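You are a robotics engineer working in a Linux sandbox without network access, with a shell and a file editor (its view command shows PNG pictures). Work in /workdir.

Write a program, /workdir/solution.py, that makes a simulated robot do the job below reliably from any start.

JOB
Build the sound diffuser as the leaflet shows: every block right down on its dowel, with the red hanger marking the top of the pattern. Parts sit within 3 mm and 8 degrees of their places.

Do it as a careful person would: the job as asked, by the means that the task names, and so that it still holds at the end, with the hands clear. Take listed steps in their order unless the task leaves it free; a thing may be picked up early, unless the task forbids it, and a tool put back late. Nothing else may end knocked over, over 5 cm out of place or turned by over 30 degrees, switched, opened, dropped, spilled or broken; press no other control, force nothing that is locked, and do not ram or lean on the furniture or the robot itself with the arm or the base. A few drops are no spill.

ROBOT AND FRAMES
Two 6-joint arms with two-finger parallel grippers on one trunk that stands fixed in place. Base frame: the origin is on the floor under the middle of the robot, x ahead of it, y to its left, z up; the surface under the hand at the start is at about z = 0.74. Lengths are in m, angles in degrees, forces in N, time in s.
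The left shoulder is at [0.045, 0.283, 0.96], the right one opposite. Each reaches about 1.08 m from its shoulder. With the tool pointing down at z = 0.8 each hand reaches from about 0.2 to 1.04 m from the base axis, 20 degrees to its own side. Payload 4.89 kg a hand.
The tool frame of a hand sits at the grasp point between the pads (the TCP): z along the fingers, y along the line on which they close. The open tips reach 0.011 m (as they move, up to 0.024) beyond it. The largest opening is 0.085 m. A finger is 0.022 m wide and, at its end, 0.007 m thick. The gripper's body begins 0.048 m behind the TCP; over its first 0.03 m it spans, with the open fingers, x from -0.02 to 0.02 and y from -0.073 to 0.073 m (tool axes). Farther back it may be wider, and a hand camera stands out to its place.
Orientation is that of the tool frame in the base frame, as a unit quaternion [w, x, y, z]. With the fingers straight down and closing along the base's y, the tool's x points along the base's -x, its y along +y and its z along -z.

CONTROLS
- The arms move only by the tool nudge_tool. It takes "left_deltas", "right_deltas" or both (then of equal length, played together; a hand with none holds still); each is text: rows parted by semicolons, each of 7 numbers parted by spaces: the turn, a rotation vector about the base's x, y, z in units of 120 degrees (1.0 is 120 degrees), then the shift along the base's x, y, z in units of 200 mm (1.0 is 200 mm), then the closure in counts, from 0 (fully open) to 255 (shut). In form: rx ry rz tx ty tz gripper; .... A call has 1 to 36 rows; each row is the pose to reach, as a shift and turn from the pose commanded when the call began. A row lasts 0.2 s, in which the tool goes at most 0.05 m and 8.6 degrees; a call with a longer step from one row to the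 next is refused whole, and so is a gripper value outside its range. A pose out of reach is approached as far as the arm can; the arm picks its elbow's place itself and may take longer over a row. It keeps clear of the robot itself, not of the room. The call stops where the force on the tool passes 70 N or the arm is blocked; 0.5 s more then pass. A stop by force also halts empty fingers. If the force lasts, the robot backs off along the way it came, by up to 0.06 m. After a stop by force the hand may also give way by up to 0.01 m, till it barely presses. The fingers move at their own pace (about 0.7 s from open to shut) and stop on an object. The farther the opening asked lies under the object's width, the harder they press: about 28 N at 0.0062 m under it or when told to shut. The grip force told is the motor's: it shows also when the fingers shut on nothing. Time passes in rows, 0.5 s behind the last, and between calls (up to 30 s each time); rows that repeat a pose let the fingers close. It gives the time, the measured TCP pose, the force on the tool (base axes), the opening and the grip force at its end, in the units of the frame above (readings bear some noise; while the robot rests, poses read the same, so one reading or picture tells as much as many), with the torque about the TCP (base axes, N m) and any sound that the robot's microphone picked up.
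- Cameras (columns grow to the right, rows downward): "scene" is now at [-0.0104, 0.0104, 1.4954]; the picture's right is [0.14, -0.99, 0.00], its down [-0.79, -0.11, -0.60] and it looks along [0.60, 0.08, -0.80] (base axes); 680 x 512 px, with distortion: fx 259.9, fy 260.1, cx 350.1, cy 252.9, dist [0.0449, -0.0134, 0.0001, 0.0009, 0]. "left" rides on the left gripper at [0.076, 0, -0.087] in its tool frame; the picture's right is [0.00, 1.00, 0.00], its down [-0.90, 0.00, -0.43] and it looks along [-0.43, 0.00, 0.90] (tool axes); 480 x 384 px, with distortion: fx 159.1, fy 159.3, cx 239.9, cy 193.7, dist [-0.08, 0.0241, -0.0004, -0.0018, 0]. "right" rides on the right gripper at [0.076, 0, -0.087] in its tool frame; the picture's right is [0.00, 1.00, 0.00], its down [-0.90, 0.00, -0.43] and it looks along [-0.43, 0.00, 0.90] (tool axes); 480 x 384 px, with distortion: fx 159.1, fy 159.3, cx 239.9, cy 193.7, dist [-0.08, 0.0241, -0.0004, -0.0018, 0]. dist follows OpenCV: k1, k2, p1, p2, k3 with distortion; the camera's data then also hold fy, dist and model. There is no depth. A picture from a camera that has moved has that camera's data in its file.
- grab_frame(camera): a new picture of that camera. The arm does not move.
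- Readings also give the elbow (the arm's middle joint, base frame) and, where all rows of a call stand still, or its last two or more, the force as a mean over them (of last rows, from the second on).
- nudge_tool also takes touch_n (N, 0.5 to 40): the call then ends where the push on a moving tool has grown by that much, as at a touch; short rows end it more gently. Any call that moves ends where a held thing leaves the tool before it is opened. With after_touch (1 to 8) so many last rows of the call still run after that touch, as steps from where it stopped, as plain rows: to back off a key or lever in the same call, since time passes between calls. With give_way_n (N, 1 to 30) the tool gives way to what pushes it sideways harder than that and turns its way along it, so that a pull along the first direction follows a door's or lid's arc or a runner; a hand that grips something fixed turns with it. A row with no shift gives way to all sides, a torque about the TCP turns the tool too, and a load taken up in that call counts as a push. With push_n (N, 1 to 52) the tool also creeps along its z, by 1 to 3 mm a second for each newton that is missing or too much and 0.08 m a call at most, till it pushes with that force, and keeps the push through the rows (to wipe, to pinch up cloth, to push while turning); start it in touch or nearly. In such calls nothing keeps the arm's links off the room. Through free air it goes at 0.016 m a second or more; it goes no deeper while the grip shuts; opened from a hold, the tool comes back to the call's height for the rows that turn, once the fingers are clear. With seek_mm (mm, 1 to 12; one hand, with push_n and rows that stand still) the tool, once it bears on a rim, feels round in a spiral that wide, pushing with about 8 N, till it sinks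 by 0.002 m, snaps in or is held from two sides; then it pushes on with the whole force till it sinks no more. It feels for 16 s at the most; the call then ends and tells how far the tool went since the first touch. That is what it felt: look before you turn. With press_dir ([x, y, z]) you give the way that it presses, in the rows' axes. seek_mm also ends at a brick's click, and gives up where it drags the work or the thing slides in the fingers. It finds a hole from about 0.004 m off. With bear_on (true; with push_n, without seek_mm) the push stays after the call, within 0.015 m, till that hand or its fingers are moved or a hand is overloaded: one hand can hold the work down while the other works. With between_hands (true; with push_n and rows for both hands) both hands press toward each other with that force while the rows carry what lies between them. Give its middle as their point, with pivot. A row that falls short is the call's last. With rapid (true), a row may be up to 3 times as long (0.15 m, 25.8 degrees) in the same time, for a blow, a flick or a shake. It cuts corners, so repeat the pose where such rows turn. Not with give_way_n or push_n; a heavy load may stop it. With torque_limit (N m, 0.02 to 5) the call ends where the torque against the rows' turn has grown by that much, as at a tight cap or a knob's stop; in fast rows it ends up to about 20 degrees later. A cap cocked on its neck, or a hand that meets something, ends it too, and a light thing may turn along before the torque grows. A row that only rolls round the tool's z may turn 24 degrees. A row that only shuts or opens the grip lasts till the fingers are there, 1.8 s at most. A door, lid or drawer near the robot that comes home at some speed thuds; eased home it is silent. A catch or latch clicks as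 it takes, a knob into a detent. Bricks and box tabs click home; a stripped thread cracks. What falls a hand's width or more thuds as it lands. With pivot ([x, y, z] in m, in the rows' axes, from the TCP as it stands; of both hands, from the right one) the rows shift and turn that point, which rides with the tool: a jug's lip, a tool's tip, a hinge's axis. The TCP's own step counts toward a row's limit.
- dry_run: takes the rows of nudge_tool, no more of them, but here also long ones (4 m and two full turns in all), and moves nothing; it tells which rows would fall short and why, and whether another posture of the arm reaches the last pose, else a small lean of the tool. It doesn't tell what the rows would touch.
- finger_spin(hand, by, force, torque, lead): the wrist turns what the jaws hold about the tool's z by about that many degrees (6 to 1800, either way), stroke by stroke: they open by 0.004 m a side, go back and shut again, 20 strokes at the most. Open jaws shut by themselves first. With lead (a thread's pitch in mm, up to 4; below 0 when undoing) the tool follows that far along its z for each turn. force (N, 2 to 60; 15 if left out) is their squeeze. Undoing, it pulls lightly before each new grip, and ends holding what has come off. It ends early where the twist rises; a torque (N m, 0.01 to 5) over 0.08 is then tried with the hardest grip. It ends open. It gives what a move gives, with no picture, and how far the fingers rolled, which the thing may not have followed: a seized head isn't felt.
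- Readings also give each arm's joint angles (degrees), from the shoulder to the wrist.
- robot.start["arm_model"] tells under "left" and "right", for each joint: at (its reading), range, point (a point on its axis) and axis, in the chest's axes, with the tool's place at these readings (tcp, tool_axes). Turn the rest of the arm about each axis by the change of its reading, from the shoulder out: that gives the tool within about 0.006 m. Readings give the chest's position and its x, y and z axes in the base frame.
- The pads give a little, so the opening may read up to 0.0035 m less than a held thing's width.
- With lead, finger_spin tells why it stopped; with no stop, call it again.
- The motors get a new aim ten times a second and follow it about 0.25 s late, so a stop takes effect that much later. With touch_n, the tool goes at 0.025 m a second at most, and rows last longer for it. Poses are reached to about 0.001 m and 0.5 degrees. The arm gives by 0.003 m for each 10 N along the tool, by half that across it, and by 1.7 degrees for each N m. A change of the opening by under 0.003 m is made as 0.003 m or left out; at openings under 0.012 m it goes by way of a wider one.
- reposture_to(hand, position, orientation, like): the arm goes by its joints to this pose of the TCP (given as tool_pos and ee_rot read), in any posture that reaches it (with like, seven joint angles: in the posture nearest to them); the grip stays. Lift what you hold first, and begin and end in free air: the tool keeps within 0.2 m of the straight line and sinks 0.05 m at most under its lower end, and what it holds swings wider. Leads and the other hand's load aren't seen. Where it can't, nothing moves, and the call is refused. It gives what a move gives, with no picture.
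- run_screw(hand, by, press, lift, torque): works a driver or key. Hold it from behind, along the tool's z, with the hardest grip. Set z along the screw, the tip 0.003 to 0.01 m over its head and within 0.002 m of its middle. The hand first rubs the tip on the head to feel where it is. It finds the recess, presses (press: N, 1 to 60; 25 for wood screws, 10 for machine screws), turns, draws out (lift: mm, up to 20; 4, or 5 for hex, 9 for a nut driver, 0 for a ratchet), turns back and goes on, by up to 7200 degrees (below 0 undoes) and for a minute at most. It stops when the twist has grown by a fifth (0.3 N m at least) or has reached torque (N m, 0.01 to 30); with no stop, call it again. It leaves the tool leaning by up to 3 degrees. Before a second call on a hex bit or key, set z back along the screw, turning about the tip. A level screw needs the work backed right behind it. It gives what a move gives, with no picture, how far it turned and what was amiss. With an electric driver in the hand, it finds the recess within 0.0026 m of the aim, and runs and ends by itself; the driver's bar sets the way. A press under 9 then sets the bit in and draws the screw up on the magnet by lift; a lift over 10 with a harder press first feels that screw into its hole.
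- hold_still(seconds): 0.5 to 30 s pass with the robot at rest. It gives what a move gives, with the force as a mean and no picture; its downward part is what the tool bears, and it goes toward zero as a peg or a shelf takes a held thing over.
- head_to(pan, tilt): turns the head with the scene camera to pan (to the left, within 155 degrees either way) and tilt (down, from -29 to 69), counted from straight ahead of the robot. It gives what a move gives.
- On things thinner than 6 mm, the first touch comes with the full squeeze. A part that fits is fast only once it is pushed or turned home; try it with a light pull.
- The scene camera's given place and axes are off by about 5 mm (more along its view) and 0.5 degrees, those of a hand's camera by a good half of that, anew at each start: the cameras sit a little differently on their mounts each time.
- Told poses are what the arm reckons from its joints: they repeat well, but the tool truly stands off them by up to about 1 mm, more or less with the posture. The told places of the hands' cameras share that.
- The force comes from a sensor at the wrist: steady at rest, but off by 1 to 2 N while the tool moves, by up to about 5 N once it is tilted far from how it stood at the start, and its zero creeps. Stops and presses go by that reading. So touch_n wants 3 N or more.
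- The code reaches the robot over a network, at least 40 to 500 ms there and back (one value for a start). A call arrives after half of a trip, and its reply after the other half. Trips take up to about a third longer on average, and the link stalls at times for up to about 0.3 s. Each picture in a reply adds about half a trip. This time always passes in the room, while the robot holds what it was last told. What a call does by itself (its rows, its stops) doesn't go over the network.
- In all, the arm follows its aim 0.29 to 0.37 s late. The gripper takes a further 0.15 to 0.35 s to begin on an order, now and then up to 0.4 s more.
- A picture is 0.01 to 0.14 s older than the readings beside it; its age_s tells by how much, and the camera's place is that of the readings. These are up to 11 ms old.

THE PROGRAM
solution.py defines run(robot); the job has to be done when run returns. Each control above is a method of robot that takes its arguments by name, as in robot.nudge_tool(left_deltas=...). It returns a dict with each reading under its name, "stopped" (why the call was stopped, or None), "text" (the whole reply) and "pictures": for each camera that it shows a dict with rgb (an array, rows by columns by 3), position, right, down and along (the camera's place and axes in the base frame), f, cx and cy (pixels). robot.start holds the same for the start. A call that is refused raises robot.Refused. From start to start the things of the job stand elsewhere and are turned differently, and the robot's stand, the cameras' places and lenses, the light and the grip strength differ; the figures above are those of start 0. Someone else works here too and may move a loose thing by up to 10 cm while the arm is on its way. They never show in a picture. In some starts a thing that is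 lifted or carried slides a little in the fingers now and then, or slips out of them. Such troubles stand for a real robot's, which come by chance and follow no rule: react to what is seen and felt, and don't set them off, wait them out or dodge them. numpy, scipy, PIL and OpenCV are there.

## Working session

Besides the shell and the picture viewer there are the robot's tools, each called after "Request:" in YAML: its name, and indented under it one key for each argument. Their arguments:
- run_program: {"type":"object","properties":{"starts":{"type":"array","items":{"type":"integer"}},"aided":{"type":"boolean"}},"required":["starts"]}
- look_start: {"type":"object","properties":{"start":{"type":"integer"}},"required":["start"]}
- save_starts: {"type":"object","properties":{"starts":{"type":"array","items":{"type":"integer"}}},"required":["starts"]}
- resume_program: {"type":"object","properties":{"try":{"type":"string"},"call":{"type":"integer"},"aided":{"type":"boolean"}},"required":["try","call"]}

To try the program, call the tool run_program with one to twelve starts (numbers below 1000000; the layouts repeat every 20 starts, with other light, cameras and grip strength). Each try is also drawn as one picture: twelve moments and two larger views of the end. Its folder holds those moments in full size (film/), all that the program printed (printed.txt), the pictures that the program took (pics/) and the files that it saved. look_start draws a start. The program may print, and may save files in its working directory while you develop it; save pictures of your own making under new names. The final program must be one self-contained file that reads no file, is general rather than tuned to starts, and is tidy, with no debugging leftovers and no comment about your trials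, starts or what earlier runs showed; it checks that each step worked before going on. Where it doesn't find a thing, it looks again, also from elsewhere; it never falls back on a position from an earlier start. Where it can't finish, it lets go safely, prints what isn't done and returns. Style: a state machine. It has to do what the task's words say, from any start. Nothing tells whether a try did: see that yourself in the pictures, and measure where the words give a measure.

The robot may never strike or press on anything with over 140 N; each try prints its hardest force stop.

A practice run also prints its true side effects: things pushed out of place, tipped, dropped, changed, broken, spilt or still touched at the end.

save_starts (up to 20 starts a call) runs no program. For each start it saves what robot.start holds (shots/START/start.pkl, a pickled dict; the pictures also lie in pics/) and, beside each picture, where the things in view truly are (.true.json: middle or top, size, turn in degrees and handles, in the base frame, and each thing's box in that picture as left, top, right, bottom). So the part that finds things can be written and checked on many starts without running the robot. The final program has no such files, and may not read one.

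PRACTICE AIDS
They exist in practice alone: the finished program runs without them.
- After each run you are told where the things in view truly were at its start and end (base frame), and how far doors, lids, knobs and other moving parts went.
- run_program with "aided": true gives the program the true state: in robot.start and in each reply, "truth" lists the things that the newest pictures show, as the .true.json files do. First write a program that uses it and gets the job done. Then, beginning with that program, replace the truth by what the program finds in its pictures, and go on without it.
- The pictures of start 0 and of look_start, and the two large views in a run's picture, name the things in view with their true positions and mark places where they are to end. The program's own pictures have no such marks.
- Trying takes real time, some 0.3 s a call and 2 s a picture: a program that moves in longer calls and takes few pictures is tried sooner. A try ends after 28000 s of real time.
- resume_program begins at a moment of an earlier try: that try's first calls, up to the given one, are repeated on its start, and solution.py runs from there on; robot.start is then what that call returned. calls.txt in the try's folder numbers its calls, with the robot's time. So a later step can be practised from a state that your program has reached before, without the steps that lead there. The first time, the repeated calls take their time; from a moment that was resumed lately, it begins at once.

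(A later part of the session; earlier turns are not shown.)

```bash
cd /workdir; cat dev/parts/2_*.py
```

```text
# ---------------------------------------------------------------------------------------- pictures

# Each material in light and in shade, as RGB in percent of the grey mat's colour.
SWATCHES = {
    "mat": [(115, 115, 115), (103, 103, 103), (92, 92, 92), (78, 78, 77), (62, 61, 60), (48, 47, 46)],
    "green": [(88, 100, 92), (78, 89, 82), (70, 80, 74), (60, 68, 63), (47, 54, 49)],
    "wood": [(165, 140, 112), (147, 123, 97), (137, 111, 84), (120, 99, 79), (109, 86, 63), (86, 66, 45)],
    "red": [(127, 62, 60), (133, 52, 48), (95, 36, 33)],
    "white": [(182, 171, 167), (150, 148, 148), (148, 139, 133), (127, 118, 111), (109, 101, 95),
              (82, 75, 68), (60, 55, 48)],
    "orange": [(146, 102, 68), (147, 96, 56), (153, 95, 48), (120, 74, 37), (92, 54, 24), (69, 42, 21),
               (56, 35, 20)],
    "blue": [(92, 108, 131), (76, 93, 119), (63, 83, 112), (48, 64, 86), (37, 50, 67), (32, 41, 53),
             (26, 32, 39)],
    "brown": [(88, 73, 71), (70, 55, 52), (63, 45, 39), (48, 34, 29), (39, 25, 19), (33, 24, 19),
              (22, 16, 13)],
    "unseen": [(20, 20, 20), (10, 10, 10)],
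}
LABEL = {name: index for index, name in enumerate(SWATCHES)}
BLOCK_LABELS = [LABEL[colour] for colour in BLOCK_HEIGHT]


def tint(rgb):
    """Two hue axes and one of brightness, scaled by how much they vary on one material."""
    red, green, blue = np.moveaxis(np.log(np.asarray(rgb, np.float32) + 4), -1, 0)
    return np.stack([(red - green) / 0.04, (green - blue) / 0.06, green / 0.2], -1)


class View:
    """A picture with its camera, the boxes that block its sight and, once labelled, its materials."""

    def __init__(self, picture, mount=np.eye(4)):
        self.rgb = picture["rgb"].astype(np.float32)
        self.size = np.array(self.rgb.shape[1::-1])
        self.focal = np.array([picture["f"], picture.get("fy", picture["f"])])
        self.centre = np.array([picture["cx"], picture["cy"]]) - 0.5
        self.distortion = np.array(picture.get("dist", np.zeros(5)), float)
        axes = np.column_stack([picture["right"], picture["down"], picture["along"]])
        self.told = pose_of(picture["position"], Rotation.from_matrix(axes).as_matrix())
        self.pose = self.told @ mount
        self.blockers = []
        self.labels = self.grey = None

    @property
    def eye(self):
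        return self.pose[:3, 3]

    def moved_by(self, motion):
        """The view that this camera would have after a motion, with its old picture."""
        view = copy(self)
        view.pose, view.blockers = motion @ self.pose, moved(motion, self.blockers)
        return view

    def project(self, points):
        """Pixels of the points; those that the lens can't show land far outside the picture."""
        local = (points - self.eye) @ self.pose[:3, :3]
        depth = np.maximum(local[..., 2], 1e-3)
        x, y = local[..., 0] / depth, local[..., 1] / depth
        k1, k2, p1, p2, k3 = self.distortion
        r = np.minimum(x * x + y * y, 5.0)
        gain = 1 + r * (k1 + r * (k2 + r * k3))
        bent = np.stack([x * gain + 2 * p1 * x * y + p2 * (r + 2 * x * x),
                         y * gain + 2 * p2 * x * y + p1 * (r + 2 * y * y)], -1)
        return np.where(local[..., 2:] > 0.01, bent * self.focal + self.centre, -1e4)

    def shows(self, pixels, border=3):
        return ((pixels > border) & (pixels < self.size - 1 - border)).all(-1)

    def sees(self, points, boxes=()):
        return self.shows(self.project(points)) & ~hidden(self.eye, points, [*self.blockers, *boxes])

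    def colours(self, pixels):
        flat = np.clip(pixels, -10, 1000).astype(np.float32).reshape(len(pixels), -1, 2)
        found = cv2.remap(self.rgb, flat[..., 0], flat[..., 1], cv2.INTER_CUBIC,
                          borderMode=cv2.BORDER_REPLICATE)
        return found.reshape(*pixels.shape[:-1], 3)

    def sample(self, image, pixels):
        x, y = np.moveaxis(np.clip(np.rint(pixels), 0, self.size - 1).astype(int), -1, 0)
        return image[y, x]

    def labels_at(self, pixels):
        return np.where(self.shows(pixels, 0), self.sample(self.labels, pixels), LABEL["unseen"])

    def labels_of(self, points, ranges):
        """The materials on the rays to the points; unseen for points beyond their rays' ranges."""
        pixels = self.project(points)
        within = np.linalg.norm(points - self.eye, axis=-1) < self.sample(ranges, pixels)
        return np.where(within, self.labels_at(pixels), LABEL["unseen"])

    def rays(self, pixels):
        lens = np.array([[self.focal[0], 0, self.centre[0]], [0, self.focal[1], self.centre[1]], [0, 0, 1]])
        flat = cv2.undistortPointsIter(pixels.astype(float).reshape(-1, 1, 2), lens, self.distortion,
                                       None, None, (cv2.TERM_CRITERIA_COUNT, 20, 0)).reshape(-1, 2)
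        return unit(np.c_[flat, np.ones(len(flat))] @ self.pose[:3, :3].T)

    def ranges(self, boxes, step=4):
        """A picture of how far each pixel's ray runs before it meets one of the boxes."""
        columns, rows = (np.arange(0, n, step) + (step - 1) / 2 for n in self.size)
        coarse = first_hit(self.eye, self.rays(lattice(rows, columns)[:, ::-1]), boxes)
        return cv2.resize(coarse.reshape(len(rows), len(columns)), tuple(map(int, self.size)),
                          interpolation=cv2.INTER_NEAREST)

    def label(self, grey):
        """Names each pixel's material, given the colour that the mat has in this picture."""
        self.grey = grey
        names = [name for name, shades in SWATCHES.items() for _ in shades]
        swatches = tint(np.minimum(np.vstack(list(SWATCHES.values())) * grey / 100, 255))
        pixels = tint(cv2.GaussianBlur(self.rgb, (0, 0), 0.8))
        nearest = ((swatches ** 2).sum(1) - 2 * pixels @ swatches.T).argmin(-1)
        self.labels = np.array([LABEL[name] for name in names], np.uint8)[nearest]
        if self.blockers:
            self.labels[np.isfinite(self.ranges(self.blockers))] = LABEL["unseen"]

    def mat_colour(self, points, boxes=()):
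        """The colour of the well lit mat, from points that lie on it; None if too few are seen."""
        points = points[self.sees(points, boxes)]
        if len(points) < 60:
            return None
        colours = np.maximum(self.colours(self.project(points)), 1)
        hues = tint(colours)[:, :2]
        company = (np.linalg.norm(hues[:, None] - hues[None, ::4], axis=-1) < 0.8).sum(1)
        colours = colours[np.linalg.norm(hues - hues[company.argmax()], axis=1) < 1.2]
        colour = np.median(colours, 0)
        return colour * np.percentile(colours[:, 1], 65) / colour[1]


# ------------------------------------------------------------------------ fitting poses to edges

PROFILE_STEP = 0.25  # pixels
EDGE_CONTRAST = 7.0  # grey levels per pixel

# Edge points of a thing in one view: where they are on it, where they project, their normals in the
# picture, and the strength of the picture's edges at the offsets along these normals.
Scan = namedtuple("Scan", "view point pixel normal offsets strength")


def scan_edges(thing, view, boxes, reach):
    """Scans across those edges of a thing that the view should show, each by `reach` pixels."""
    point = apply(thing.pose, thing.edges.point)
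    along, span_a, span_b = (vectors @ thing.pose[:3, :3].T for vectors in thing.edges[1:])
    pixel = view.project(point)
    tangent = unit(view.project(point + 0.001 * along) - pixel)
    normal = tangent[:, ::-1] * (1, -1)
    usable, faced = view.shows(pixel), np.zeros(len(point), bool)
    for span, other in ((span_a, span_b), (span_b, span_a)):
        facing = ((view.eye - point) * other).sum(1) < 0
        width = ((view.project(point + 0.1 * span) - pixel) * normal).sum(1) * 10
        inside = view.labels_at(pixel + 2 * normal * np.sign(width)[:, None])
        stranger = np.isin(inside, BLOCK_LABELS) & (inside != LABEL[thing.colour])
        usable &= ~facing | (np.abs(width) > 2.5)
        faced |= facing & ~(stranger & (thing.colour != "wood"))
    keep = np.flatnonzero(usable & faced)
    keep = keep[~hidden(view.eye, point[keep], [*view.blockers, *boxes])]
    if len(keep) < 4:
        return None
    offsets = np.arange(-reach - 0.75, reach + 0.76, PROFILE_STEP)
    pixels = (pixel[keep, None, None] + offsets[:, None, None] * normal[keep, None, None]
              + np.array([-1.2, 0, 1.2])[:, None] * tangent[keep, None, None])
    profile = view.colours(pixels).mean(2)
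    slope = profile[:, 4:] - profile[:, :-4]
    shade = slope.mean(-1, keepdims=True)
    strength = np.sqrt(shade[..., 0] ** 2 + 2 * ((slope - shade) ** 2).sum(-1))
    strength *= np.sqrt(120 / (profile.mean((1, 2))[:, None].clip(0) + 15))
    return Scan(view, thing.edges.point[keep], pixel[keep], normal[keep], offsets[2:-2], strength)


def ridges(scan):
    middle = scan.strength[:, 1:-1]
    peak = (middle > scan.strength[:, :-2]) & (middle >= scan.strength[:, 2:]) & (middle > EDGE_CONTRAST)
    return np.pad(peak, ((0, 0), (1, 1)))


def nearest_edges(scan):
    """The offset of the best edge in each scan line, and whether there is one."""
    merit = ridges(scan) * scan.strength / (1 + (scan.offsets / 1.5) ** 2)
    lines, best = np.arange(len(merit)), merit.argmax(1).clip(1, len(scan.offsets) - 2)
    before, at, after = (scan.strength[lines, best + k] for k in (-1, 0, 1))
    fine = 0.5 * (before - after) / np.minimum(before - 2 * at + after, -1e-6)
    return scan.offsets[best] + PROFILE_STEP * fine.clip(-1, 1), merit.max(1) > 0


def pixel_rates(scan, pose, frame):
    """How fast the points cross their scan lines as they take a step along the axes of `frame`."""
    point = apply(pose, scan.point)
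    pixel = scan.view.project(point)
    rate = np.column_stack([((scan.view.project(point + 1e-4 * axis) - pixel) * scan.normal).sum(1) / 1e-4
                            for axis in frame[:3, :3].T])
    return np.c_[rate, np.cross(apply(invert(frame), point), rate)]


def edge_weights(errors, found):
    return found / (0.25 ** 2 + errors ** 2)


def snap_to_edges(thing, views, boxes, spread, random):
    """Moves the thing, within about `spread`, to where most of its edges meet edges in the pictures."""
    scans = [scan for scan in (scan_edges(thing, view, boxes, 9) for view in views) if scan]
    if not scans:
        return
    rates = np.vstack([pixel_rates(scan, thing.pose, thing.pose) for scan in scans]).astype(np.float32)
    merit = np.vstack([ridges(scan) * scan.strength / (scan.strength + 12) for scan in scans])
    merit = ndimage.gaussian_filter1d(merit, 0.7 / PROFILE_STEP, axis=1, mode="constant") * 7
    lines, best = np.arange(len(merit)), np.zeros(6)
    for share, count in ((1.0, 1500), (0.35, 500), (0.12, 300)):
        steps = best + np.r_[np.zeros((1, 6)), random.normal(size=(count, 6)) * spread * share]
        index = (steps.astype(np.float32) @ rates.T - scans[0].offsets[0]) / PROFILE_STEP + 0.5
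        score = merit[lines, index.astype(int).clip(0, merit.shape[1] - 1)].mean(1)
        best = steps[(score - 0.004 * ((steps / spread) ** 2).sum(1)).argmax()]
    thing.pose = stepped(thing.pose, best)


def fit_pose(thing, views, boxes, spread, search=True):
    """Fits the thing's pose, which is known to about `spread` along and about its own axes.

    Returns the share of its edge points in sight that lie on an edge, and how many are in sight.
    """
    spread, expected = np.asarray(spread, float), thing.pose
    if search:
        snap_to_edges(thing, views, boxes, spread, np.random.default_rng(0))
    for last in (False, False, False, True):
        scans = [scan for scan in (scan_edges(thing, view, boxes, 2) for view in views) if scan]
        if not scans:
            thing.pose = expected
            return 0.0, 0
        errors, found = map(np.concatenate, zip(*map(nearest_edges, scans)))
        if last:
            return np.mean(found & (np.abs(errors) < 0.8)), len(errors)
        rates = np.vstack([pixel_rates(scan, thing.pose, thing.pose) for scan in scans])
        step, drift = np.zeros(6), step_between(expected, thing.pose)
        for _ in range(4):
            weighted = rates.T * edge_weights(errors - rates @ step, found) / 6
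            step = np.linalg.solve(weighted @ rates + np.diag(spread ** -2),
                                   weighted @ errors - drift / spread ** 2)
        thing.pose = stepped(thing.pose, step)


def resting_spread(thing, shift, yaw, lift=0.0003):
    """The spread of a thing that rests flat: it may only be shifted sideways and turned about z."""
    vertical = np.abs(thing.pose[2, :3]) > 0.7
    return np.r_[np.where(vertical, lift, shift), np.where(vertical, yaw, 0.05 * DEG)]


def colour_match(thing, views, boxes):
    """The share of the thing's surface in sight that has its colour, and how many points are in sight."""
    points, normals = apply(thing.pose, thing.skin), thing.normals @ thing.pose[:3, :3].T
    right = total = count = 0
    for view in views:
        facing = (unit(view.eye - points) * normals).sum(1)
        labels = view.labels_at(view.project(points))
        seen = (facing > 0.2) & (labels != LABEL["unseen"]) & view.sees(points, boxes)
        right += facing[seen & (labels == LABEL[thing.colour])].sum()
        total += facing[seen].sum()
        count += seen.sum()
    return right / max(total, 1e-9), count


def shows_hole(block, end, view, boxes):
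    """Whether the block's upper (1) or lower (-1) end has the hole; None if the view can't tell."""
    circle = np.array([turn(k * 45 * DEG * UP)[0] for k in range(8)])
    middles = end * block.half[2] * UP + lattice(*[(-0.002, 0, 0.002)] * 2, [0])
    points = apply(block.pose, middles[:, None, None] + np.multiply.outer([0.4 * HOLE_RADIUS, 0.011], circle))
    sight = view.eye - points.mean((0, 1, 2))
    facing = end * block.pose[:3, 2] @ unit(sight)
    if facing < 0.4 or facing / np.linalg.norm(sight) < 2.2 or not view.sees(points.reshape(-1, 3), boxes).all():
        return None
    light = view.colours(view.project(points)).sum(-1)
    darkness = (light[:, 0].mean(1) / np.maximum(np.percentile(light[:, 1], 25, axis=1), 1)).min()
    return bool(darkness < 0.7) if abs(darkness - 0.7) > 0.05 else None


def fit_mount(board, views, mount):
    """Fits how the hand camera truly sits, and the board's pose, to views from several sides.

    Returns the correction to the camera's told pose and the share of edge points that agree.
    """
    spread = np.r_[resting_spread(board, 0.02, 3 * DEG, 1e-5), 0.003, 0.003, 0.006, [0.4 * DEG] * 3]
    expected = board.pose
    for first in (True, False, False):
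        marks = []
        for view in views:
            seen = Board(board.pose)
            if first:
                fit_pose(seen, [view], [], resting_spread(board, 0.003, DEG, 0.002))
            scan = scan_edges(seen, view, [], 2)
            if scan:
                offset, found = nearest_edges(scan)
                marks.append((scan, scan.pixel + offset[:, None] * scan.normal, found))
        if not marks:
            return mount, 0.0
        found = np.concatenate([found for _, _, found in marks])
        for softness in (8, 4, 2, 1, 1):
            errors = np.concatenate([((pixel - scan.view.project(apply(board.pose, scan.point)))
                                      * scan.normal).sum(1) for scan, pixel, _ in marks])
            rates = np.vstack([np.c_[pixel_rates(scan, board.pose, board.pose),
                                     -pixel_rates(scan, board.pose, scan.view.pose)] for scan, _, _ in marks])
            weighted = rates.T * edge_weights(errors / softness, found) / 6
            drift = np.r_[step_between(expected, board.pose), step_between(np.eye(4), mount)]
            step = np.linalg.solve(weighted @ rates + np.diag(spread ** -2),
                                   weighted @ errors - drift / spread ** 2)
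            board.pose, mount = stepped(board.pose, step[:6]), stepped(mount, step[6:])
            for view in views:
                view.pose = view.told @ mount
    return mount, np.mean(found & (np.abs(errors) < 0.8))
```

```bash
cd /workdir; cat dev/parts/3_*.py
```

```text
# ---------------------------------------------------------------------------------- finding things

MAP_CELL = 0.004


def evidence_for(colour):
    """What each material in a pixel says about a thing of this colour being on its ray."""
    votes = np.full(len(LABEL), -1.0, np.float32)
    votes[BLOCK_LABELS] = -0.2
    votes[LABEL["unseen"]] = 0
    votes[LABEL[colour]] = 1
    return votes


def evidence(labels, votes):
    """The mean vote over the views (the first axis of `labels`) that see each point."""
    witnesses = (labels != LABEL["unseen"]).sum(0)
    return votes[labels].sum(0) / np.maximum(witnesses, min(len(labels), 1.5))


class TableMap:
    """A grid over the table top, on which the views are laid at any height."""

    def __init__(self, table, views, boxes=()):
        self.table, self.views = table, views
        self.ranges = [view.ranges(boxes) for view in views]
        ticks = [np.arange(-half, half, MAP_CELL) for half in table.half]
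        self.points = apply(table.pose, lattice(*ticks, [0])).reshape(len(ticks[0]), len(ticks[1]), 3)

    def labels(self, height):
        return np.array([view.labels_of(self.points + height * UP, ranges)
                         for view, ranges in zip(self.views, self.ranges)])

    def match(self, parts, yaws):
        """Slides a template over the table. Its parts are (map, weight, middle, size) of rectangles.

        Returns the best score at each grid point and the template's rotation for that score.
        """
        reach = max(np.linalg.norm(np.abs(middle) + np.divide(size, 2)) for _, _, middle, size in parts)
        ticks = np.arange(-int(reach / MAP_CELL) - 1, int(reach / MAP_CELL) + 2) * MAP_CELL
        scores = []
        for yaw in yaws:
            local = lattice(ticks, ticks) @ turn(yaw * UP)[:2, :2]
            score = 0
            for layer, weight, middle, size in parts:
                cover = np.clip((np.divide(size, 2) - np.abs(local - middle)) / MAP_CELL + 0.5, 0, 1).prod(1)
                kernel = (weight * cover / cover.sum()).reshape(len(ticks), -1)
                score = score + cv2.filter2D(layer.astype(np.float32), -1, kernel,
                                             borderType=cv2.BORDER_CONSTANT)
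            scores.append(score)
        return np.max(scores, 0), np.asarray(yaws)[np.argmax(scores, 0)]

    def peaks(self, scores, yaws, least, apart):
        """The poses on the table at the local bests of a match, best first."""
        peak = (scores == ndimage.maximum_filter(scores, int(apart / MAP_CELL))) & (scores > least)
        return [pose_of(self.points[i, j], self.table.pose[:3, :3] @ turn(yaws[i, j] * UP))
                for i, j in np.argwhere(peak)[np.argsort(-scores[peak])]]


def find_table(view):
    """The green table, and points on the grey mat that lies on it; None if the view doesn't show them."""
    ticks = np.arange(0.0, 1.4, 0.005), np.arange(-0.8, 0.8, 0.005)
    points = lattice(*ticks, [TABLE_Z]).reshape(len(ticks[0]), len(ticks[1]), 3)
    pixels = view.project(points)
    shades = tint(cv2.GaussianBlur(np.maximum(view.colours(pixels), 0), (0, 0), 1.0))
    shades -= np.median(shades[view.shows(pixels)], 0)
    green = view.shows(pixels) & (shades[..., 0] < -3.8) & (shades[..., 1] > -1.2) & (shades[..., 2] > -5)
    patches, count = ndimage.label(ndimage.binary_opening(green, iterations=1))
    if not count:
        return None
    areas = np.bincount(patches.ravel())[1:]
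    green = np.isin(patches, 1 + np.flatnonzero(areas > 0.08 * areas.max()))
    middle, size, yaw = cv2.minAreaRect(points[green][:, :2].astype(np.float32))
    if min(size) < 0.35 or max(size) > 1.2:
        return None
    table = Table(pose_of((*middle, TABLE_Z), turn(yaw * DEG * UP)), np.divide(size, 2))
    grey = view.mat_colour(points[(table.inset(points) > 0.03) & ~green & (shades[..., 0] < -1)][::5])
    if grey is None:
        return None
    view.label(grey)
    on_mat = (view.labels_at(pixels) == LABEL["mat"]) & (table.inset(points) > 0.03)
    return table, points[ndimage.binary_erosion(on_mat, iterations=2)][::3]


def find_board(table, views, filled=(), boxes=()):
    """The board, by its wooden rim and red hanger; None if the views don't show it."""
    grid = TableMap(table, views)
    on_rim = grid.labels(RIM_Z)
    wood = evidence(on_rim, evidence_for("wood"))
    around = np.isin(grid.labels(0), (LABEL["mat"], LABEL["green"])).mean(0)
    parts = []
    for axis, sign in itertools.product(np.eye(2), (-1, 1)):
        size = RIM_WIDTH * axis + BOARD_SIDE * (1 - axis)
        parts += [(wood, 0.25, sign * axis * (BOARD_SIDE - RIM_WIDTH) / 2, size),
                  (wood, -0.1, sign * axis * (BOARD_SIDE / 2 + RIM_WIDTH), size),
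                  (around, 0.05, sign * axis * (BOARD_SIDE / 2 + 2 * RIM_WIDTH), size)]
    hanger = lattice(*[np.linspace(-0.4, 0.4, 5)] * 2, [0]) * HANGER_SIZE + HANGER_MIDDLE
    for pose in grid.peaks(*grid.match(parts, np.arange(0, 90, 3) * DEG), 0.35, 0.1)[:3]:
        sides = [spun(pose, quarter * 90 * DEG) for quarter in range(4)]
        red = [np.mean([view.labels_at(view.project(apply(side, hanger))) == LABEL["red"] for view in views])
               for side in sides]
        if max(red) > 0.06 and sorted(red)[-2] < 0.3 * max(red):
            board = Board(sides[int(np.argmax(red))], filled)
            fit_pose(board, views, [*boxes, *boxes_of(board.blocks())], resting_spread(board, 0.003, 1.5 * DEG))
            return board
    return None


def find_leaflet(table, view):
    """The leaflet, by its white lower edge on the table; None if the view doesn't show it."""
    grid = TableMap(table, [view])
    labels = grid.labels(0)[0]
    paper, ground = labels == LABEL["white"], np.isin(labels, (LABEL["mat"], LABEL["green"]))
    layer, width = paper.astype(float) - ground, SHEET_SIZE[0]
    parts = [(layer, 0.5, (0, 0.012), (width, 0.016)), (layer, -0.3, (0, -0.012), (width, 0.016)),
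             (layer, -0.1, (width / 2 + 0.02, 0.008), (0.03, 0.012)),
             (layer, -0.1, (-width / 2 - 0.02, 0.008), (0.03, 0.012))]
    away = heading(apply(invert(table.pose), table.pose[:3, 3] + X_AXIS)) - 90 * DEG
    best = None
    for pose in grid.peaks(*grid.match(parts, away + np.arange(-90, 90, 2) * DEG), 0.35, 0.1)[:2]:
        leaflet = Leaflet(pose @ pose_of(rotation=turn(SHEET_LEAN * X_AXIS)))
        support, _ = fit_pose(leaflet, [view], [], [0.008, 0.003, 0.004, DEG, 0.5 * DEG, 0.7 * DEG])
        if support > 0.35 and (best is None or support > best[0]):
            best = support, leaflet


def plan_points(leaflet, shifts=np.zeros((1, 2))):
    """Dots on each tile of the leaflet's plan and, last, on its hanger; one set for each shift."""
    tiles = np.array([Board.spot(cell)[:2] for cell in Board.cells()]) / PITCH
    dots = np.vstack([tiles, [(0, GRID / 2 + 0.55)]])[:, None] + lattice(*[(-0.27, 0, 0.27)] * 2)
    flat = PLAN_MIDDLE + shifts[:, None, None] + dots * PLAN_PITCH
    return apply(leaflet.pose, np.pad(flat, ((0, 0),) * 3 + ((0, 1),)))


def read_plan(leaflet, view, boxes):
    """The colour of each cell in the leaflet's plan from above; None if it can't be read for sure."""
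    points = plan_points(leaflet, lattice(*[np.arange(-0.02, 0.0201, 0.001)] * 2))
    shades = tint(np.maximum(view.colours(view.project(points)), 0))
    shades -= shades[:, :-1].mean((1, 2), keepdims=True)
    tiles, hanger = shades[:, :-1], shades[:, -1]
    inks = tint(list(PLAN_INKS.values()))
    misfit = np.linalg.norm(tiles[..., None, :] - (inks - inks.mean(0)), axis=-1).mean(2)
    redness = (hanger[..., 0] - 1.5 * hanger[..., 1]).mean(1)
    best = np.argmin(misfit.min(2).mean(1) - 0.05 * redness)
    chosen = linear_sum_assignment(np.repeat(misfit[best], GRID, axis=1))[1] // GRID
    first, second = np.sort(misfit[best], axis=1)[:, :2].T
    if (redness[best] < 4 or (chosen != misfit[best].argmin(1)).any() or (first > 0.75 * second).any()
            or not view.sees(points[best].reshape(-1, 3), boxes).all()):
        return None
    return {cell: list(PLAN_INKS)[k] for cell, k in zip(Board.cells(), chosen)}


def overlap(block, boxes):
    """How deep the block's core reaches into the boxes."""
    core = apply(block.pose, block.body)
    return max([-box_distance(box, core).min() for box in boxes], default=-1.0)


def resting_guesses(table, views, colours, boxes):
    """Blocks that might stand or lie on the table, judged by the colours in the views."""
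    grid = TableMap(table, views, boxes)
    heights = np.array([0.004, 0.012, 0.021, 0.034, 0.046, 0.070, 0.094])
    labels = [grid.labels(height) for height in heights]
    guesses = []
    for colour in colours:
        layers = np.array([evidence(layer, evidence_for(colour)) for layer in labels])
        length = BLOCK_HEIGHT[colour]
        for height, size, tipped in ((length, (BLOCK_SIDE, BLOCK_SIDE), 0),
                                     (BLOCK_SIDE, (length, BLOCK_SIDE), 90 * DEG)):
            within = layers[heights < height]
            solid = (within.min(0) + within.mean(0)) / 2
            parts = [(solid, 1.5, (0, 0), size), (solid, -0.7, (0, 0), np.add(size, 0.016))]
            yaws = np.arange(0, 180 if tipped else 90, 7.5) * DEG
            for pose in grid.peaks(*grid.match(parts, yaws), 0.3, 0.03)[:2 * GRID]:
                guesses.append(Block(colour, pose @ pose_of(height / 2 * UP, turn(tipped * Y_AXIS))))
    return guesses


def block_merit(block, views, boxes, spread):
    """Fits a block to the views and tells, from 0 to 1, how well they bear it out."""
    support, count = fit_pose(block, views, boxes, spread)
    match, _ = colour_match(block, views, boxes)
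    return support * match * min(1.0, count / 25)


def spread_of(block, shift, turned):
    """The spread of a block: one that rests flat on the table keeps its height and its posture."""
    flat = np.abs(block.pose[2, :3]).max() > np.cos(2 * DEG)
    if flat and abs(block.pose[2, 3] - block.height() / 2 - TABLE_Z) < 0.003:
        return resting_spread(block, shift, turned)
    return np.repeat([shift, turned], 3)


def settle_hole(block, view, boxes):
    """Turns the block's frame over if the view shows that the hole is at its other end."""
    for end in (1, -1):
        seen = shows_hole(block, end, view, boxes)
        if seen is not None:
            block.hole_known = True
            if seen == (end == 1):
                block.pose = block.pose @ pose_of(rotation=turn(np.pi * X_AXIS))
            return


def between_pads(grip):
    """The nearest pose in the tool's frame at which a block lies flat between the pads."""
    across = grip[:3, np.abs(grip[1, :2]).argmax()]
    across = across * np.sign(across[1])
    change = unit(np.cross(across, Y_AXIS)) * np.arccos(min(across[1], 1.0))
    return pose_of(grip[:3, 3] * (1, 0, 1), turn(change) @ grip[:3, :3])


def seat_offset(board, cell, views):
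    """How far from its seat the views show the block of this cell; infinite if they don't show it."""
    colour = board.filled[cell]
    block, rest = Block(colour, board.seat(cell, colour)), copy(board)
    rest.filled = {other: name for other, name in board.filled.items() if other != cell}
    merit = block_merit(block, views, rest.boxes(), [0.001, 0.001, 0.005, 0.5 * DEG, 0.5 * DEG, 2 * DEG])
    return distance(block.pose, board.seat(cell, colour)) if merit > 0.25 else np.inf


def is_framed(block, views):
    """Whether the views show all of the block with room around it; a lying one takes two views."""
    corners = apply(block.pose, lattice(*[(-1, 1)] * 3) * (block.half + 0.008))
    return sum(view.sees(corners).all() for view in views) >= (1 if block.is_upright() else 2)


def find_blocks(table, views, wanted, known):
    """Up to `wanted[colour]` blocks of each colour that rest on the table beside the known things."""
    boxes = boxes_of(known)
    merits = {}
    for block in resting_guesses(table, views, [colour for colour in wanted if wanted[colour]], boxes):
        if overlap(block, boxes) < 0.003:
            merits[block] = block_merit(block, views, boxes, spread_of(block, 0.003, 6 * DEG))
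    found = []
    while merits:
        best = max(merits, key=merits.get)
        if merits.pop(best) < 0.4:
            break
        if sum(block.colour == best.colour for block in found) == wanted[best.colour]:
            continue
        if is_framed(best, views):
            found.append(best)
        boxes += best.boxes()
        for block in list(merits):
            if overlap(block, best.boxes()) > 0:
                del merits[block]
            elif any(hidden(view.eye, apply(block.pose, block.body), best.boxes()).any() for view in views):
                merits[block] = block_merit(block, views, boxes, spread_of(block, 0.002, 4 * DEG))
    return found
```

```bash
cd /workdir; cat dev/parts/4_*.py dev/parts/5_*.py
```

```text
# ----------------------------------------------------------------------------------------- the arm

SHOULDER = np.array([0.06, -0.42, 0.96])  # where the first two axes of the right arm cross
UPPER_ARM, FOREARM, WRIST_OFFSET, WRIST_LINK, HAND_LENGTH = 0.425, 0.392, 0.134, 0.100, 0.242
ROLL_LIMIT = 168 * DEG
FULL_GAP, SQUEEZE_GAP = 0.0853, 0.015
LEFT_REST, RIGHT_REST = (0.30, 0.52, 1.12), (0.45, -0.30, 1.10)
ROW_SHIFT, ROW_TURN, MAX_ROWS = 0.04, 8 * DEG, 36


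def finger_reach(gap):
    """How far the finger tips stand beyond the TCP; the fingers swing on links."""
    return np.sqrt(0.05715 ** 2 - (gap / 2 - 0.005) ** 2) - 0.0321


def finger_boxes(gap):
    """The fingers, their links and the palm, in the tool's frame."""
    inner, tip = gap / 2, finger_reach(gap)
    boxes = [box_between((-0.02, -0.03, -0.1), (0.02, 0.03, -0.048))]
    for side in (-1, 1):
        for width, near, far, back, front in (
                (0.011, inner, inner + 0.007, tip - 0.007, tip),
                (0.011, inner, inner + 0.0135, tip - 0.042, tip - 0.007),
                (0.016, inner, inner + 0.032, tip - 0.058, tip - 0.042),
                (0.020, 0.015, max(inner + 0.032, 0.068), -0.095, tip - 0.058)):
            boxes.append(box_between((-width, side * near, back), (width, side * far, front)))
    return boxes


def hand_boxes(gap):
    """The whole hand, with its camera, in the tool's frame."""
    return finger_boxes(gap) + [box_between((-0.055, -0.022, -0.125), (0.097, 0.022, -0.080)),
                                box_between((-0.038, -0.038, -0.300), (0.038, 0.038, -0.090))]


def wrist_frame(point, along):
    """The frame at the wrist's centre: x along the wrist's link, y across the plane of the arm."""
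    wrist = point - HAND_LENGTH * along
    pan = heading(wrist - SHOULDER) - np.arcsin(min(1.0, WRIST_OFFSET / np.hypot(*(wrist - SHOULDER)[:2])))
    across = np.array([-np.sin(pan), np.cos(pan), 0])
    normal = unit(along - (along @ across) * across)
    link = np.array([-normal[2] * across[1], normal[2] * across[0], normal[0] * across[1] - normal[1] * across[0]])
    return pose_of(wrist, np.column_stack([link, across, -normal]))


def tool_pose(point, along, roll):
    """The tool's pose at a point, pointing along a direction, with the last joint at `roll`."""
    side = turn(roll * along) @ -wrist_frame(point, along)[:3, 0]
    return pose_of(point, np.column_stack([side, turn(90 * DEG * along) @ side, along]))


def roll_of(tool):
    link = wrist_frame(tool[:3, 3], tool[:3, 2])[:3, 0]
    return np.arctan2(link @ tool[:3, 1], -link @ tool[:3, 0])


def lean_of(tool):
    return np.arccos(np.clip(-tool[2, 2], -1, 1))


def arm_boxes(tool):
    """The wrist and the forearm with the tool at this pose; None if the arm can't take the pose."""
    wrist = wrist_frame(tool[:3, 3], tool[:3, 2])
    across = wrist[:3, 1]
    end = apply(wrist, (-WRIST_LINK, -WRIST_OFFSET, 0))
    span = np.linalg.norm(end - SHOULDER)
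    if (not 0.2 < span < UPPER_ARM + FOREARM - 0.007 or abs(roll_of(tool)) > ROLL_LIMIT
            or abs(tool[:3, 2] @ across) > np.sin(60 * DEG)):
        return None
    bend = np.arccos((span ** 2 + FOREARM ** 2 - UPPER_ARM ** 2) / (2 * span * FOREARM))
    forward = turn(bend * across) @ (end - SHOULDER) / span
    forearm = pose_of(end, np.column_stack([forward, across, turn(-90 * DEG * across) @ forward]))
    return (moved(wrist, [box_between((-WRIST_LINK - 0.06, -0.04, -0.04), (0.04, 0.04, 0.04)),
                          box_between((-WRIST_LINK - 0.04, -WRIST_OFFSET, -0.04), (-WRIST_LINK + 0.04, 0, 0.04))])
            + moved(forearm, [box_between((-FOREARM, -0.05, -0.045), (0.045, 0.045, 0.045))]))


def glide(start, end, shift=ROW_SHIFT, turned=ROW_TURN):
    """Poses in even steps after `start` up to `end`, turning the way that the last joint allows."""
    first, last = (np.r_[pose[:3, 3], pose[:3, 2], roll_of(pose)] for pose in (start, end))
    count = max(1, int(np.ceil(max(distance(start, end) / shift, angle(start, end) / turned))))
    while True:
        poses = [tool_pose(row[:3], unit(row[3:6]), row[6]) for row in np.linspace(first, last, count + 1)]
        if max(map(angle, poses, poses[1:])) <= turned:
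            return poses[1:]
        count += 1 + count // 8


def room_for(tools, parts, boxes):
    """The least clearance of the arm, with these parts on its tool, at any of the poses."""
    movers = []
    for tool in tools:
        arm = arm_boxes(tool)
        if arm is None:
            return -1.0
        movers += arm + moved(tool, parts)
    return clearance(movers, boxes)


class Arm:
    """Sends the right arm along poses and keeps its latest readings."""

    def __init__(self, robot):
        self.robot, self.reply = robot, robot.start
        self.asked_gap = self.gap

    @property
    def pose(self):
        w, x, y, z = self.reply["right_ee_rot"]
        return pose_of(self.reply["right_tool_pos"], Rotation.from_quat([x, y, z, w]).as_matrix())

    @property
    def gap(self):
        return self.reply["right_finger_gap"]

    def holds_block(self):
        return self.asked_gap == SQUEEZE_GAP and self.gap > SQUEEZE_GAP + 0.005

    def holds_flat(self):
        return abs(self.gap - BLOCK_SIDE) < 0.002

    @staticmethod
    def rows(start, poses, gap):
        closure = round(255 * max(0.0, 1 - gap / FULL_GAP))
        rows = [np.r_[turn_vector(pose[:3, :3] @ start[:3, :3].T) / (120 * DEG), (pose - start)[:3, 3] / 0.2]
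                for pose in poses]
        return "; ".join(" ".join(f"{value:.5f}" for value in row) + f" {closure}" for row in rows)

    def follow(self, poses, **options):
        """Goes through the poses, a row for each. Tells whether it got through without a stop."""
        start = self.pose
        while poses:
            count = 1
            while count < min(len(poses), MAX_ROWS) and angle(start, poses[count]) < 160 * DEG:
                count += 1
            self.reply = self.robot.nudge_tool(right_deltas=self.rows(start, poses[:count], self.asked_gap),
                                               **options)
            if self.reply["stopped"]:
                return False
            start, poses = poses[count - 1], poses[count:]
        return True

    def go_by(self, corners, shift=ROW_SHIFT):
        """Goes from corner to corner, with a pause at each so that none is cut, and comes to rest."""
        poses = []
        for start, end in zip([self.pose, *corners], corners):
            if distance(start, end) > 0.0003 or angle(start, end) > 0.1 * DEG:
                poses += glide(start, end, shift) + [end]
        return self.follow(poses + corners[-1:]) and distance(self.pose, corners[-1]) < 0.005

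    def lower_to(self, goal, levels=()):
        """Goes down to the goal until it touches, creeping past the heights at which it might."""
        z = self.pose[2, 3]
        poses = [at_height(goal, z)] * 2
        while z > goal[2, 3]:
            free = min([z - level - 0.003 for level in levels if z > level - 0.002], default=1.0)
            z = max(z - np.clip(free, 0.0017, 0.02), goal[2, 3])
            poses.append(at_height(goal, z))
        return self.follow(poses, touch_n=5)

    def press(self, depth):
        """Creeps straight down by up to this depth, until it pushes firmly."""
        self.follow([shifted(self.pose, -way * UP) for way in np.arange(0.002, depth, 0.002)], touch_n=15)

    def seek(self, width_mm):
        """Feels round for a hole below the held block, and presses it in."""
        self.follow([self.pose] * 2, push_n=12, seek_mm=width_mm, press_dir=[0, 0, -1])

    def set_gap(self, gap):
        self.asked_gap = gap
        self.follow([self.pose])

    def rest_left(self):
        """Takes the left hand up and aside. Tells whether it got there."""
        start = pose_of(self.reply["left_tool_pos"])
        corners = [start, at_height(start, max(start[2, 3], LEFT_REST[2])), pose_of(LEFT_REST)]
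        poses = [pose_of(point) for a, b in zip(corners, corners[1:])
                 for point in np.linspace(a[:3, 3], b[:3, 3], 2 + int(distance(a, b) / ROW_SHIFT))[1:]]
        self.reply = self.robot.nudge_tool(left_deltas=self.rows(start, poses[:MAX_ROWS], FULL_GAP))
        return np.linalg.norm(np.subtract(self.reply["left_tool_pos"], LEFT_REST)) < 0.03


# ---------------------------------------------------------------------------------------- planning

TRANSIT_ROOM, CLOSE_ROOM = 0.013, 0.0025
CEILING_Z = TABLE_Z + FLOOR_Z + max(BLOCK_HEIGHT.values())  # no block stands higher
OPEN_GAPS, RELEASE_ROOM = (0.064, 0.055, 0.048), 0.011
BITE = 0.008  # from the finger tips to the middle of where they hold
SEAT_LEAN, TABLE_LEAN = 31 * DEG, 61 * DEG

# A block, its pose in the tool's frame, the opening to take it with, and its cell (None: the table).
Job = namedtuple("Job", "block grip gap cell")


class World:
    """What the robot knows of the work place."""

    def __init__(self):
        self.table = self.mat = self.leaflet = self.board = self.plan = None
        self.board_found = False
        self.loose = []
        self.held = None
        self.written_off = Counter()

    def missing(self):
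        """How many blocks of each colour are not accounted for."""
        blocks = [*self.board.blocks(), *self.loose, *filter(None, [self.held])]
        return (Counter(dict.fromkeys(BLOCK_HEIGHT, GRID)) - Counter(block.colour for block in blocks)
                - self.written_off)

    def is_known(self):
        return self.board_found and not self.missing()

    def things(self):
        return [self.leaflet, *([self.board] if self.board_found else []), *self.loose]

    def open_cells(self, colour):
        return [cell for cell in Board.cells() if self.plan[cell] == colour and cell not in self.board.filled]

    def ceiling(self):
        return moved(self.table.pose, [box_between((*-self.table.half, 0), (*self.table.half, CEILING_Z - TABLE_Z))])

    def obstacles(self, without=None):
        left_hand = box_between(np.add(LEFT_REST, (-0.15, -0.08, -0.03)), np.add(LEFT_REST, (0.08, 0.2, 0.4)))
        boxes = [left_hand, *self.table.boxes(), *grown(self.leaflet.boxes(), 0.004), *self.board.boxes(),
                 *self.board.dowels(), *boxes_of(self.loose, without)]
        return boxes if self.is_known() else boxes + self.ceiling()


def raised(tool, z):
    """The pose straight over this one at the height z, or as near to it as the arm reaches."""
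    for height in np.arange(z, tool[2, 3], -0.01):
        if arm_boxes(at_height(tool, height)):
            return at_height(tool, height)
    return tool


def route(start, goal, parts, boxes):
    """The corners of the lowest clear way: up, across and down; None if there is none."""
    if room_for([goal], parts, boxes) < TRANSIT_ROOM:
        return None
    inward = (start[:3, 3] + goal[:3, 3] + RIGHT_REST) / 3 * (1, 1, 0) + TABLE_Z * UP
    detours = [[], [tool_pose(inward, -UP, (roll_of(start) + roll_of(goal)) / 2)]]
    detours += [[shifted(pose, 0.12 * turn(bearing * DEG * UP)[:, 0])]
                for bearing in (180, 225, 135) for pose in (start, goal)]
    for detour in detours:
        for z in np.arange(min(start[2, 3], goal[2, 3]), 1.12, 0.02 if detour else 0.01):
            corners = [raised(pose, z) for pose in (start, *detour, goal)] + [goal]
            if room_for(corners, parts, boxes) >= TRANSIT_ROOM and all(
                    room_for(glide(a, b, 0.015), parts, boxes) >= TRANSIT_ROOM for a, b in zip(corners, corners[1:])):
                return corners
    return None


def hover_over(tool, parts, boxes):
    """The lowest pose straight over this one from which the hand may travel; None if there is none."""
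    for rise in np.arange(0.01, 0.25, 0.003):
        if room_for([shifted(tool, rise * UP)], parts, boxes) > TRANSIT_ROOM + 0.001:
            return shifted(tool, rise * UP)
    return None


def shaft_over(tool, rise):
    """Poses on the vertical way down to this one."""
    return [shifted(tool, height * UP) for height in np.linspace(0, rise, 2 + int(rise / 0.025))]


@lru_cache(maxsize=None)
def grips(colour, skewed):
    """The ways to hold a block, each as its pose in the tool's frame: by two sides, or two corners."""
    top = BLOCK_HEIGHT[colour] / 2
    depth = min(0.020, top + 0.0005)
    found = []
    yaws = [yaw * DEG for yaw in range(0, 360, 15) if bool(yaw % 90) == skewed]
    for yaw, tilt in itertools.product(yaws, np.arange(-180, 180, 7.5) * DEG):
        rotation = turn(yaw * UP) @ turn((np.pi + tilt) * Y_AXIS)
        sag = BITE * abs(np.cos(tilt)) + 0.011 * abs(np.sin(tilt))
        near_end = np.sign(np.cos(tilt)) * (top - depth + sag) * UP
        for bite, suits in ((near_end / 3, abs(np.sin(tilt)) > 0.45), (near_end, abs(np.cos(tilt)) > 0.75)):
            if suits:
                found.append(invert(pose_of(bite - (finger_reach(BLOCK_SIDE) - BITE) * rotation[:, 2], rotation)))
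    return found


def opening_for(world, block, grip):
    """The best opening with which the hand gets down to this grip, and the room that it then has."""
    tool, boxes = block.pose @ invert(grip), world.obstacles(without=block)
    shaft = shaft_over(tool, CEILING_Z + 0.05 - tool[2, 3])
    best = None, CLOSE_ROOM
    if room_for(shaft, hand_boxes(BLOCK_SIDE), boxes) < CLOSE_ROOM:
        return best
    for gap in OPEN_GAPS:
        room = min(room_for(shaft, hand_boxes(gap), boxes + block.boxes()), 0.01)
        if room > best[1]:
            best = gap, room
    return best


def placement(world, block, grip, goals, lean_limit, near):
    """The best pose of the tool that puts a block, held like this, at one of the goals; or None."""
    width = 2 * np.abs(grip[1, :3]) @ block.half
    boxes, parts = world.obstacles(without=block), hand_boxes(width) + finger_boxes(width + RELEASE_ROOM)
    tools = [tool for tool in (goal @ invert(grip) for goal in goals) if lean_of(tool) < lean_limit]
    for tool in sorted(tools, key=lambda tool: distance(tool, near) + 0.05 * abs(roll_of(tool) - roll_of(near))):
        if room_for(shaft_over(tool, CEILING_Z + 0.02 - TABLE_Z), parts, boxes) > 0.001:
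            return tool
    return None


def seat_goals(board, cell, colour):
    return [spun(board.seat(cell, colour), quarter * 90 * DEG) for quarter in range(4)]


def table_goals(world, block, upright):
    """Poses for a block, standing or lying, at the roomiest spots of the table within easy reach."""
    spots = apply(world.table.pose, lattice(*[np.arange(-half, half, 0.02) for half in world.table.half], [0]))
    room = np.min([box_distance(box, spots + 0.015 * UP) for box in boxes_of(world.things(), block)], 0)
    room = np.minimum(np.minimum(room, world.table.inset(spots) - 0.03), 0.12)
    merit = room - 0.5 * np.maximum(np.linalg.norm((spots - SHOULDER)[:, :2], axis=1) - 0.78, 0)
    merit -= 0.05 * np.linalg.norm(spots - block.pose[:3, 3], axis=1)
    postures = [np.eye(3)] if upright else [turn(sign * 90 * DEG * axis) for axis in (X_AXIS, Y_AXIS) for sign in (-1, 1)]
    height, goals = (BLOCK_HEIGHT[block.colour] if upright else BLOCK_SIDE), []
    for _ in range(2):
        spot = spots[merit.argmax()]
        merit[np.linalg.norm(spots - spot, axis=1) < 0.06] = -1
        for yaw, posture in itertools.product(np.arange(0, 360, 30) * DEG, postures):
            goal = pose_of(spot + height / 2 * UP, turn(yaw * UP) @ posture)
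            if clearance([Box(goal, block.half)], boxes_of(world.things(), block)) > 0.012:
                goals.append(goal)
    return goals


def best_job(world, blocks, cell, goals_for, lean_limit, skewed=False):
    """The easiest way to take one of the blocks to one of its goals; None if there is no way."""
    options = []
    for block in blocks:
        goals = goals_for(block)
        verticals = np.array([goal[2, :3] for goal in goals]).reshape(-1, 3)
        for grip in grips(block.colour, skewed):
            tool = block.pose @ invert(grip)
            leans = np.array([lean_of(tool), np.arccos(np.clip(np.max(-verticals @ grip[2, :3], initial=-1), -1, 1))])
            if leans[0] < TABLE_LEAN and leans[1] < lean_limit and abs(tool[2, 1]) < 0.75:
                options.append((np.hypot(*leans) + 0.02 * abs(roll_of(tool)), block, grip, tool, goals))
    best, least = None, np.inf
    for cost, block, grip, tool, goals in sorted(options, key=lambda option: option[0]):
        if cost >= least:
            break
        gap, room = opening_for(world, block, grip)
        cost += 25 * (0.01 - room)
        if gap and cost < least and placement(world, block, grip, goals, lean_limit, tool) is not None:
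            best, least = Job(block, grip, gap, cell), cost
    return best


def next_job(world, colour):
    """Seats a block of this colour if it can; else puts one, or what is in its way, in the open."""
    def stand(block):
        return table_goals(world, block, upright=True)

    def lay(block):
        return table_goals(world, block, upright=False)

    blocks = [block for block in world.loose if block.colour == colour]
    strays = [block for block in world.loose if clearance(block.boxes(), world.board.boxes()) < 0.002]
    job = None
    for cell in [] if strays else world.open_cells(colour):
        goals = seat_goals(world.board, cell, colour)
        job = job or best_job(world, filter(Block.is_upright, blocks), cell, lambda _: goals, SEAT_LEAN)
    blocks = strays or blocks
    hindrances = [other for other in world.loose if other not in blocks
                  and min(distance(other.pose, block.pose) for block in blocks) < 0.11]
    for group, goals_for, skewed in ((blocks, stand, False), (blocks, lay, False),
                                     (hindrances, stand, False), (blocks, stand, True)):
        job = job or best_job(world, group, None, goals_for, TABLE_LEAN, skewed)
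    return job


def viewpoints(world, view, tool, points, normals, weights, near, random):
    """Poses of the tool from which its camera shows most of the points well, best first.

    `view` was taken with the tool at `tool`; a point is shown in full from within `near`, face on.
    """
    def merit(pose, boxes):
        other = view.moved_by(pose @ invert(tool))
        sight, pixels = other.eye - points, other.project(points)
        quality = np.clip((sight * normals).sum(1) * near / (sight ** 2).sum(1), 0, 1)
        free = other.shows(pixels, 30) & (other.labels_at(pixels) != LABEL["unseen"])
        return (weights * quality)[free & ~hidden(other.eye, points, boxes)].sum() * (1 - 0.1 * lean_of(pose))

    poses = []
    for target in random.choice(points, 700, p=weights / weights.sum()):
        point = np.r_[target[:2] + random.normal(0, 0.13, 2), random.uniform(CEILING_Z + 0.04, 1.1)]
        pose = tool_pose(point, unit(np.r_[random.normal(0, 0.3, 2), -1]), random.uniform(-0.9, 0.9) * ROLL_LIMIT)
        if arm_boxes(pose):
            poses.append(pose)
    poses = sorted(poses, key=lambda pose: -merit(pose, []))[:80]
    return sorted(poses, key=lambda pose: -merit(pose, boxes_of(world.things())))
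```

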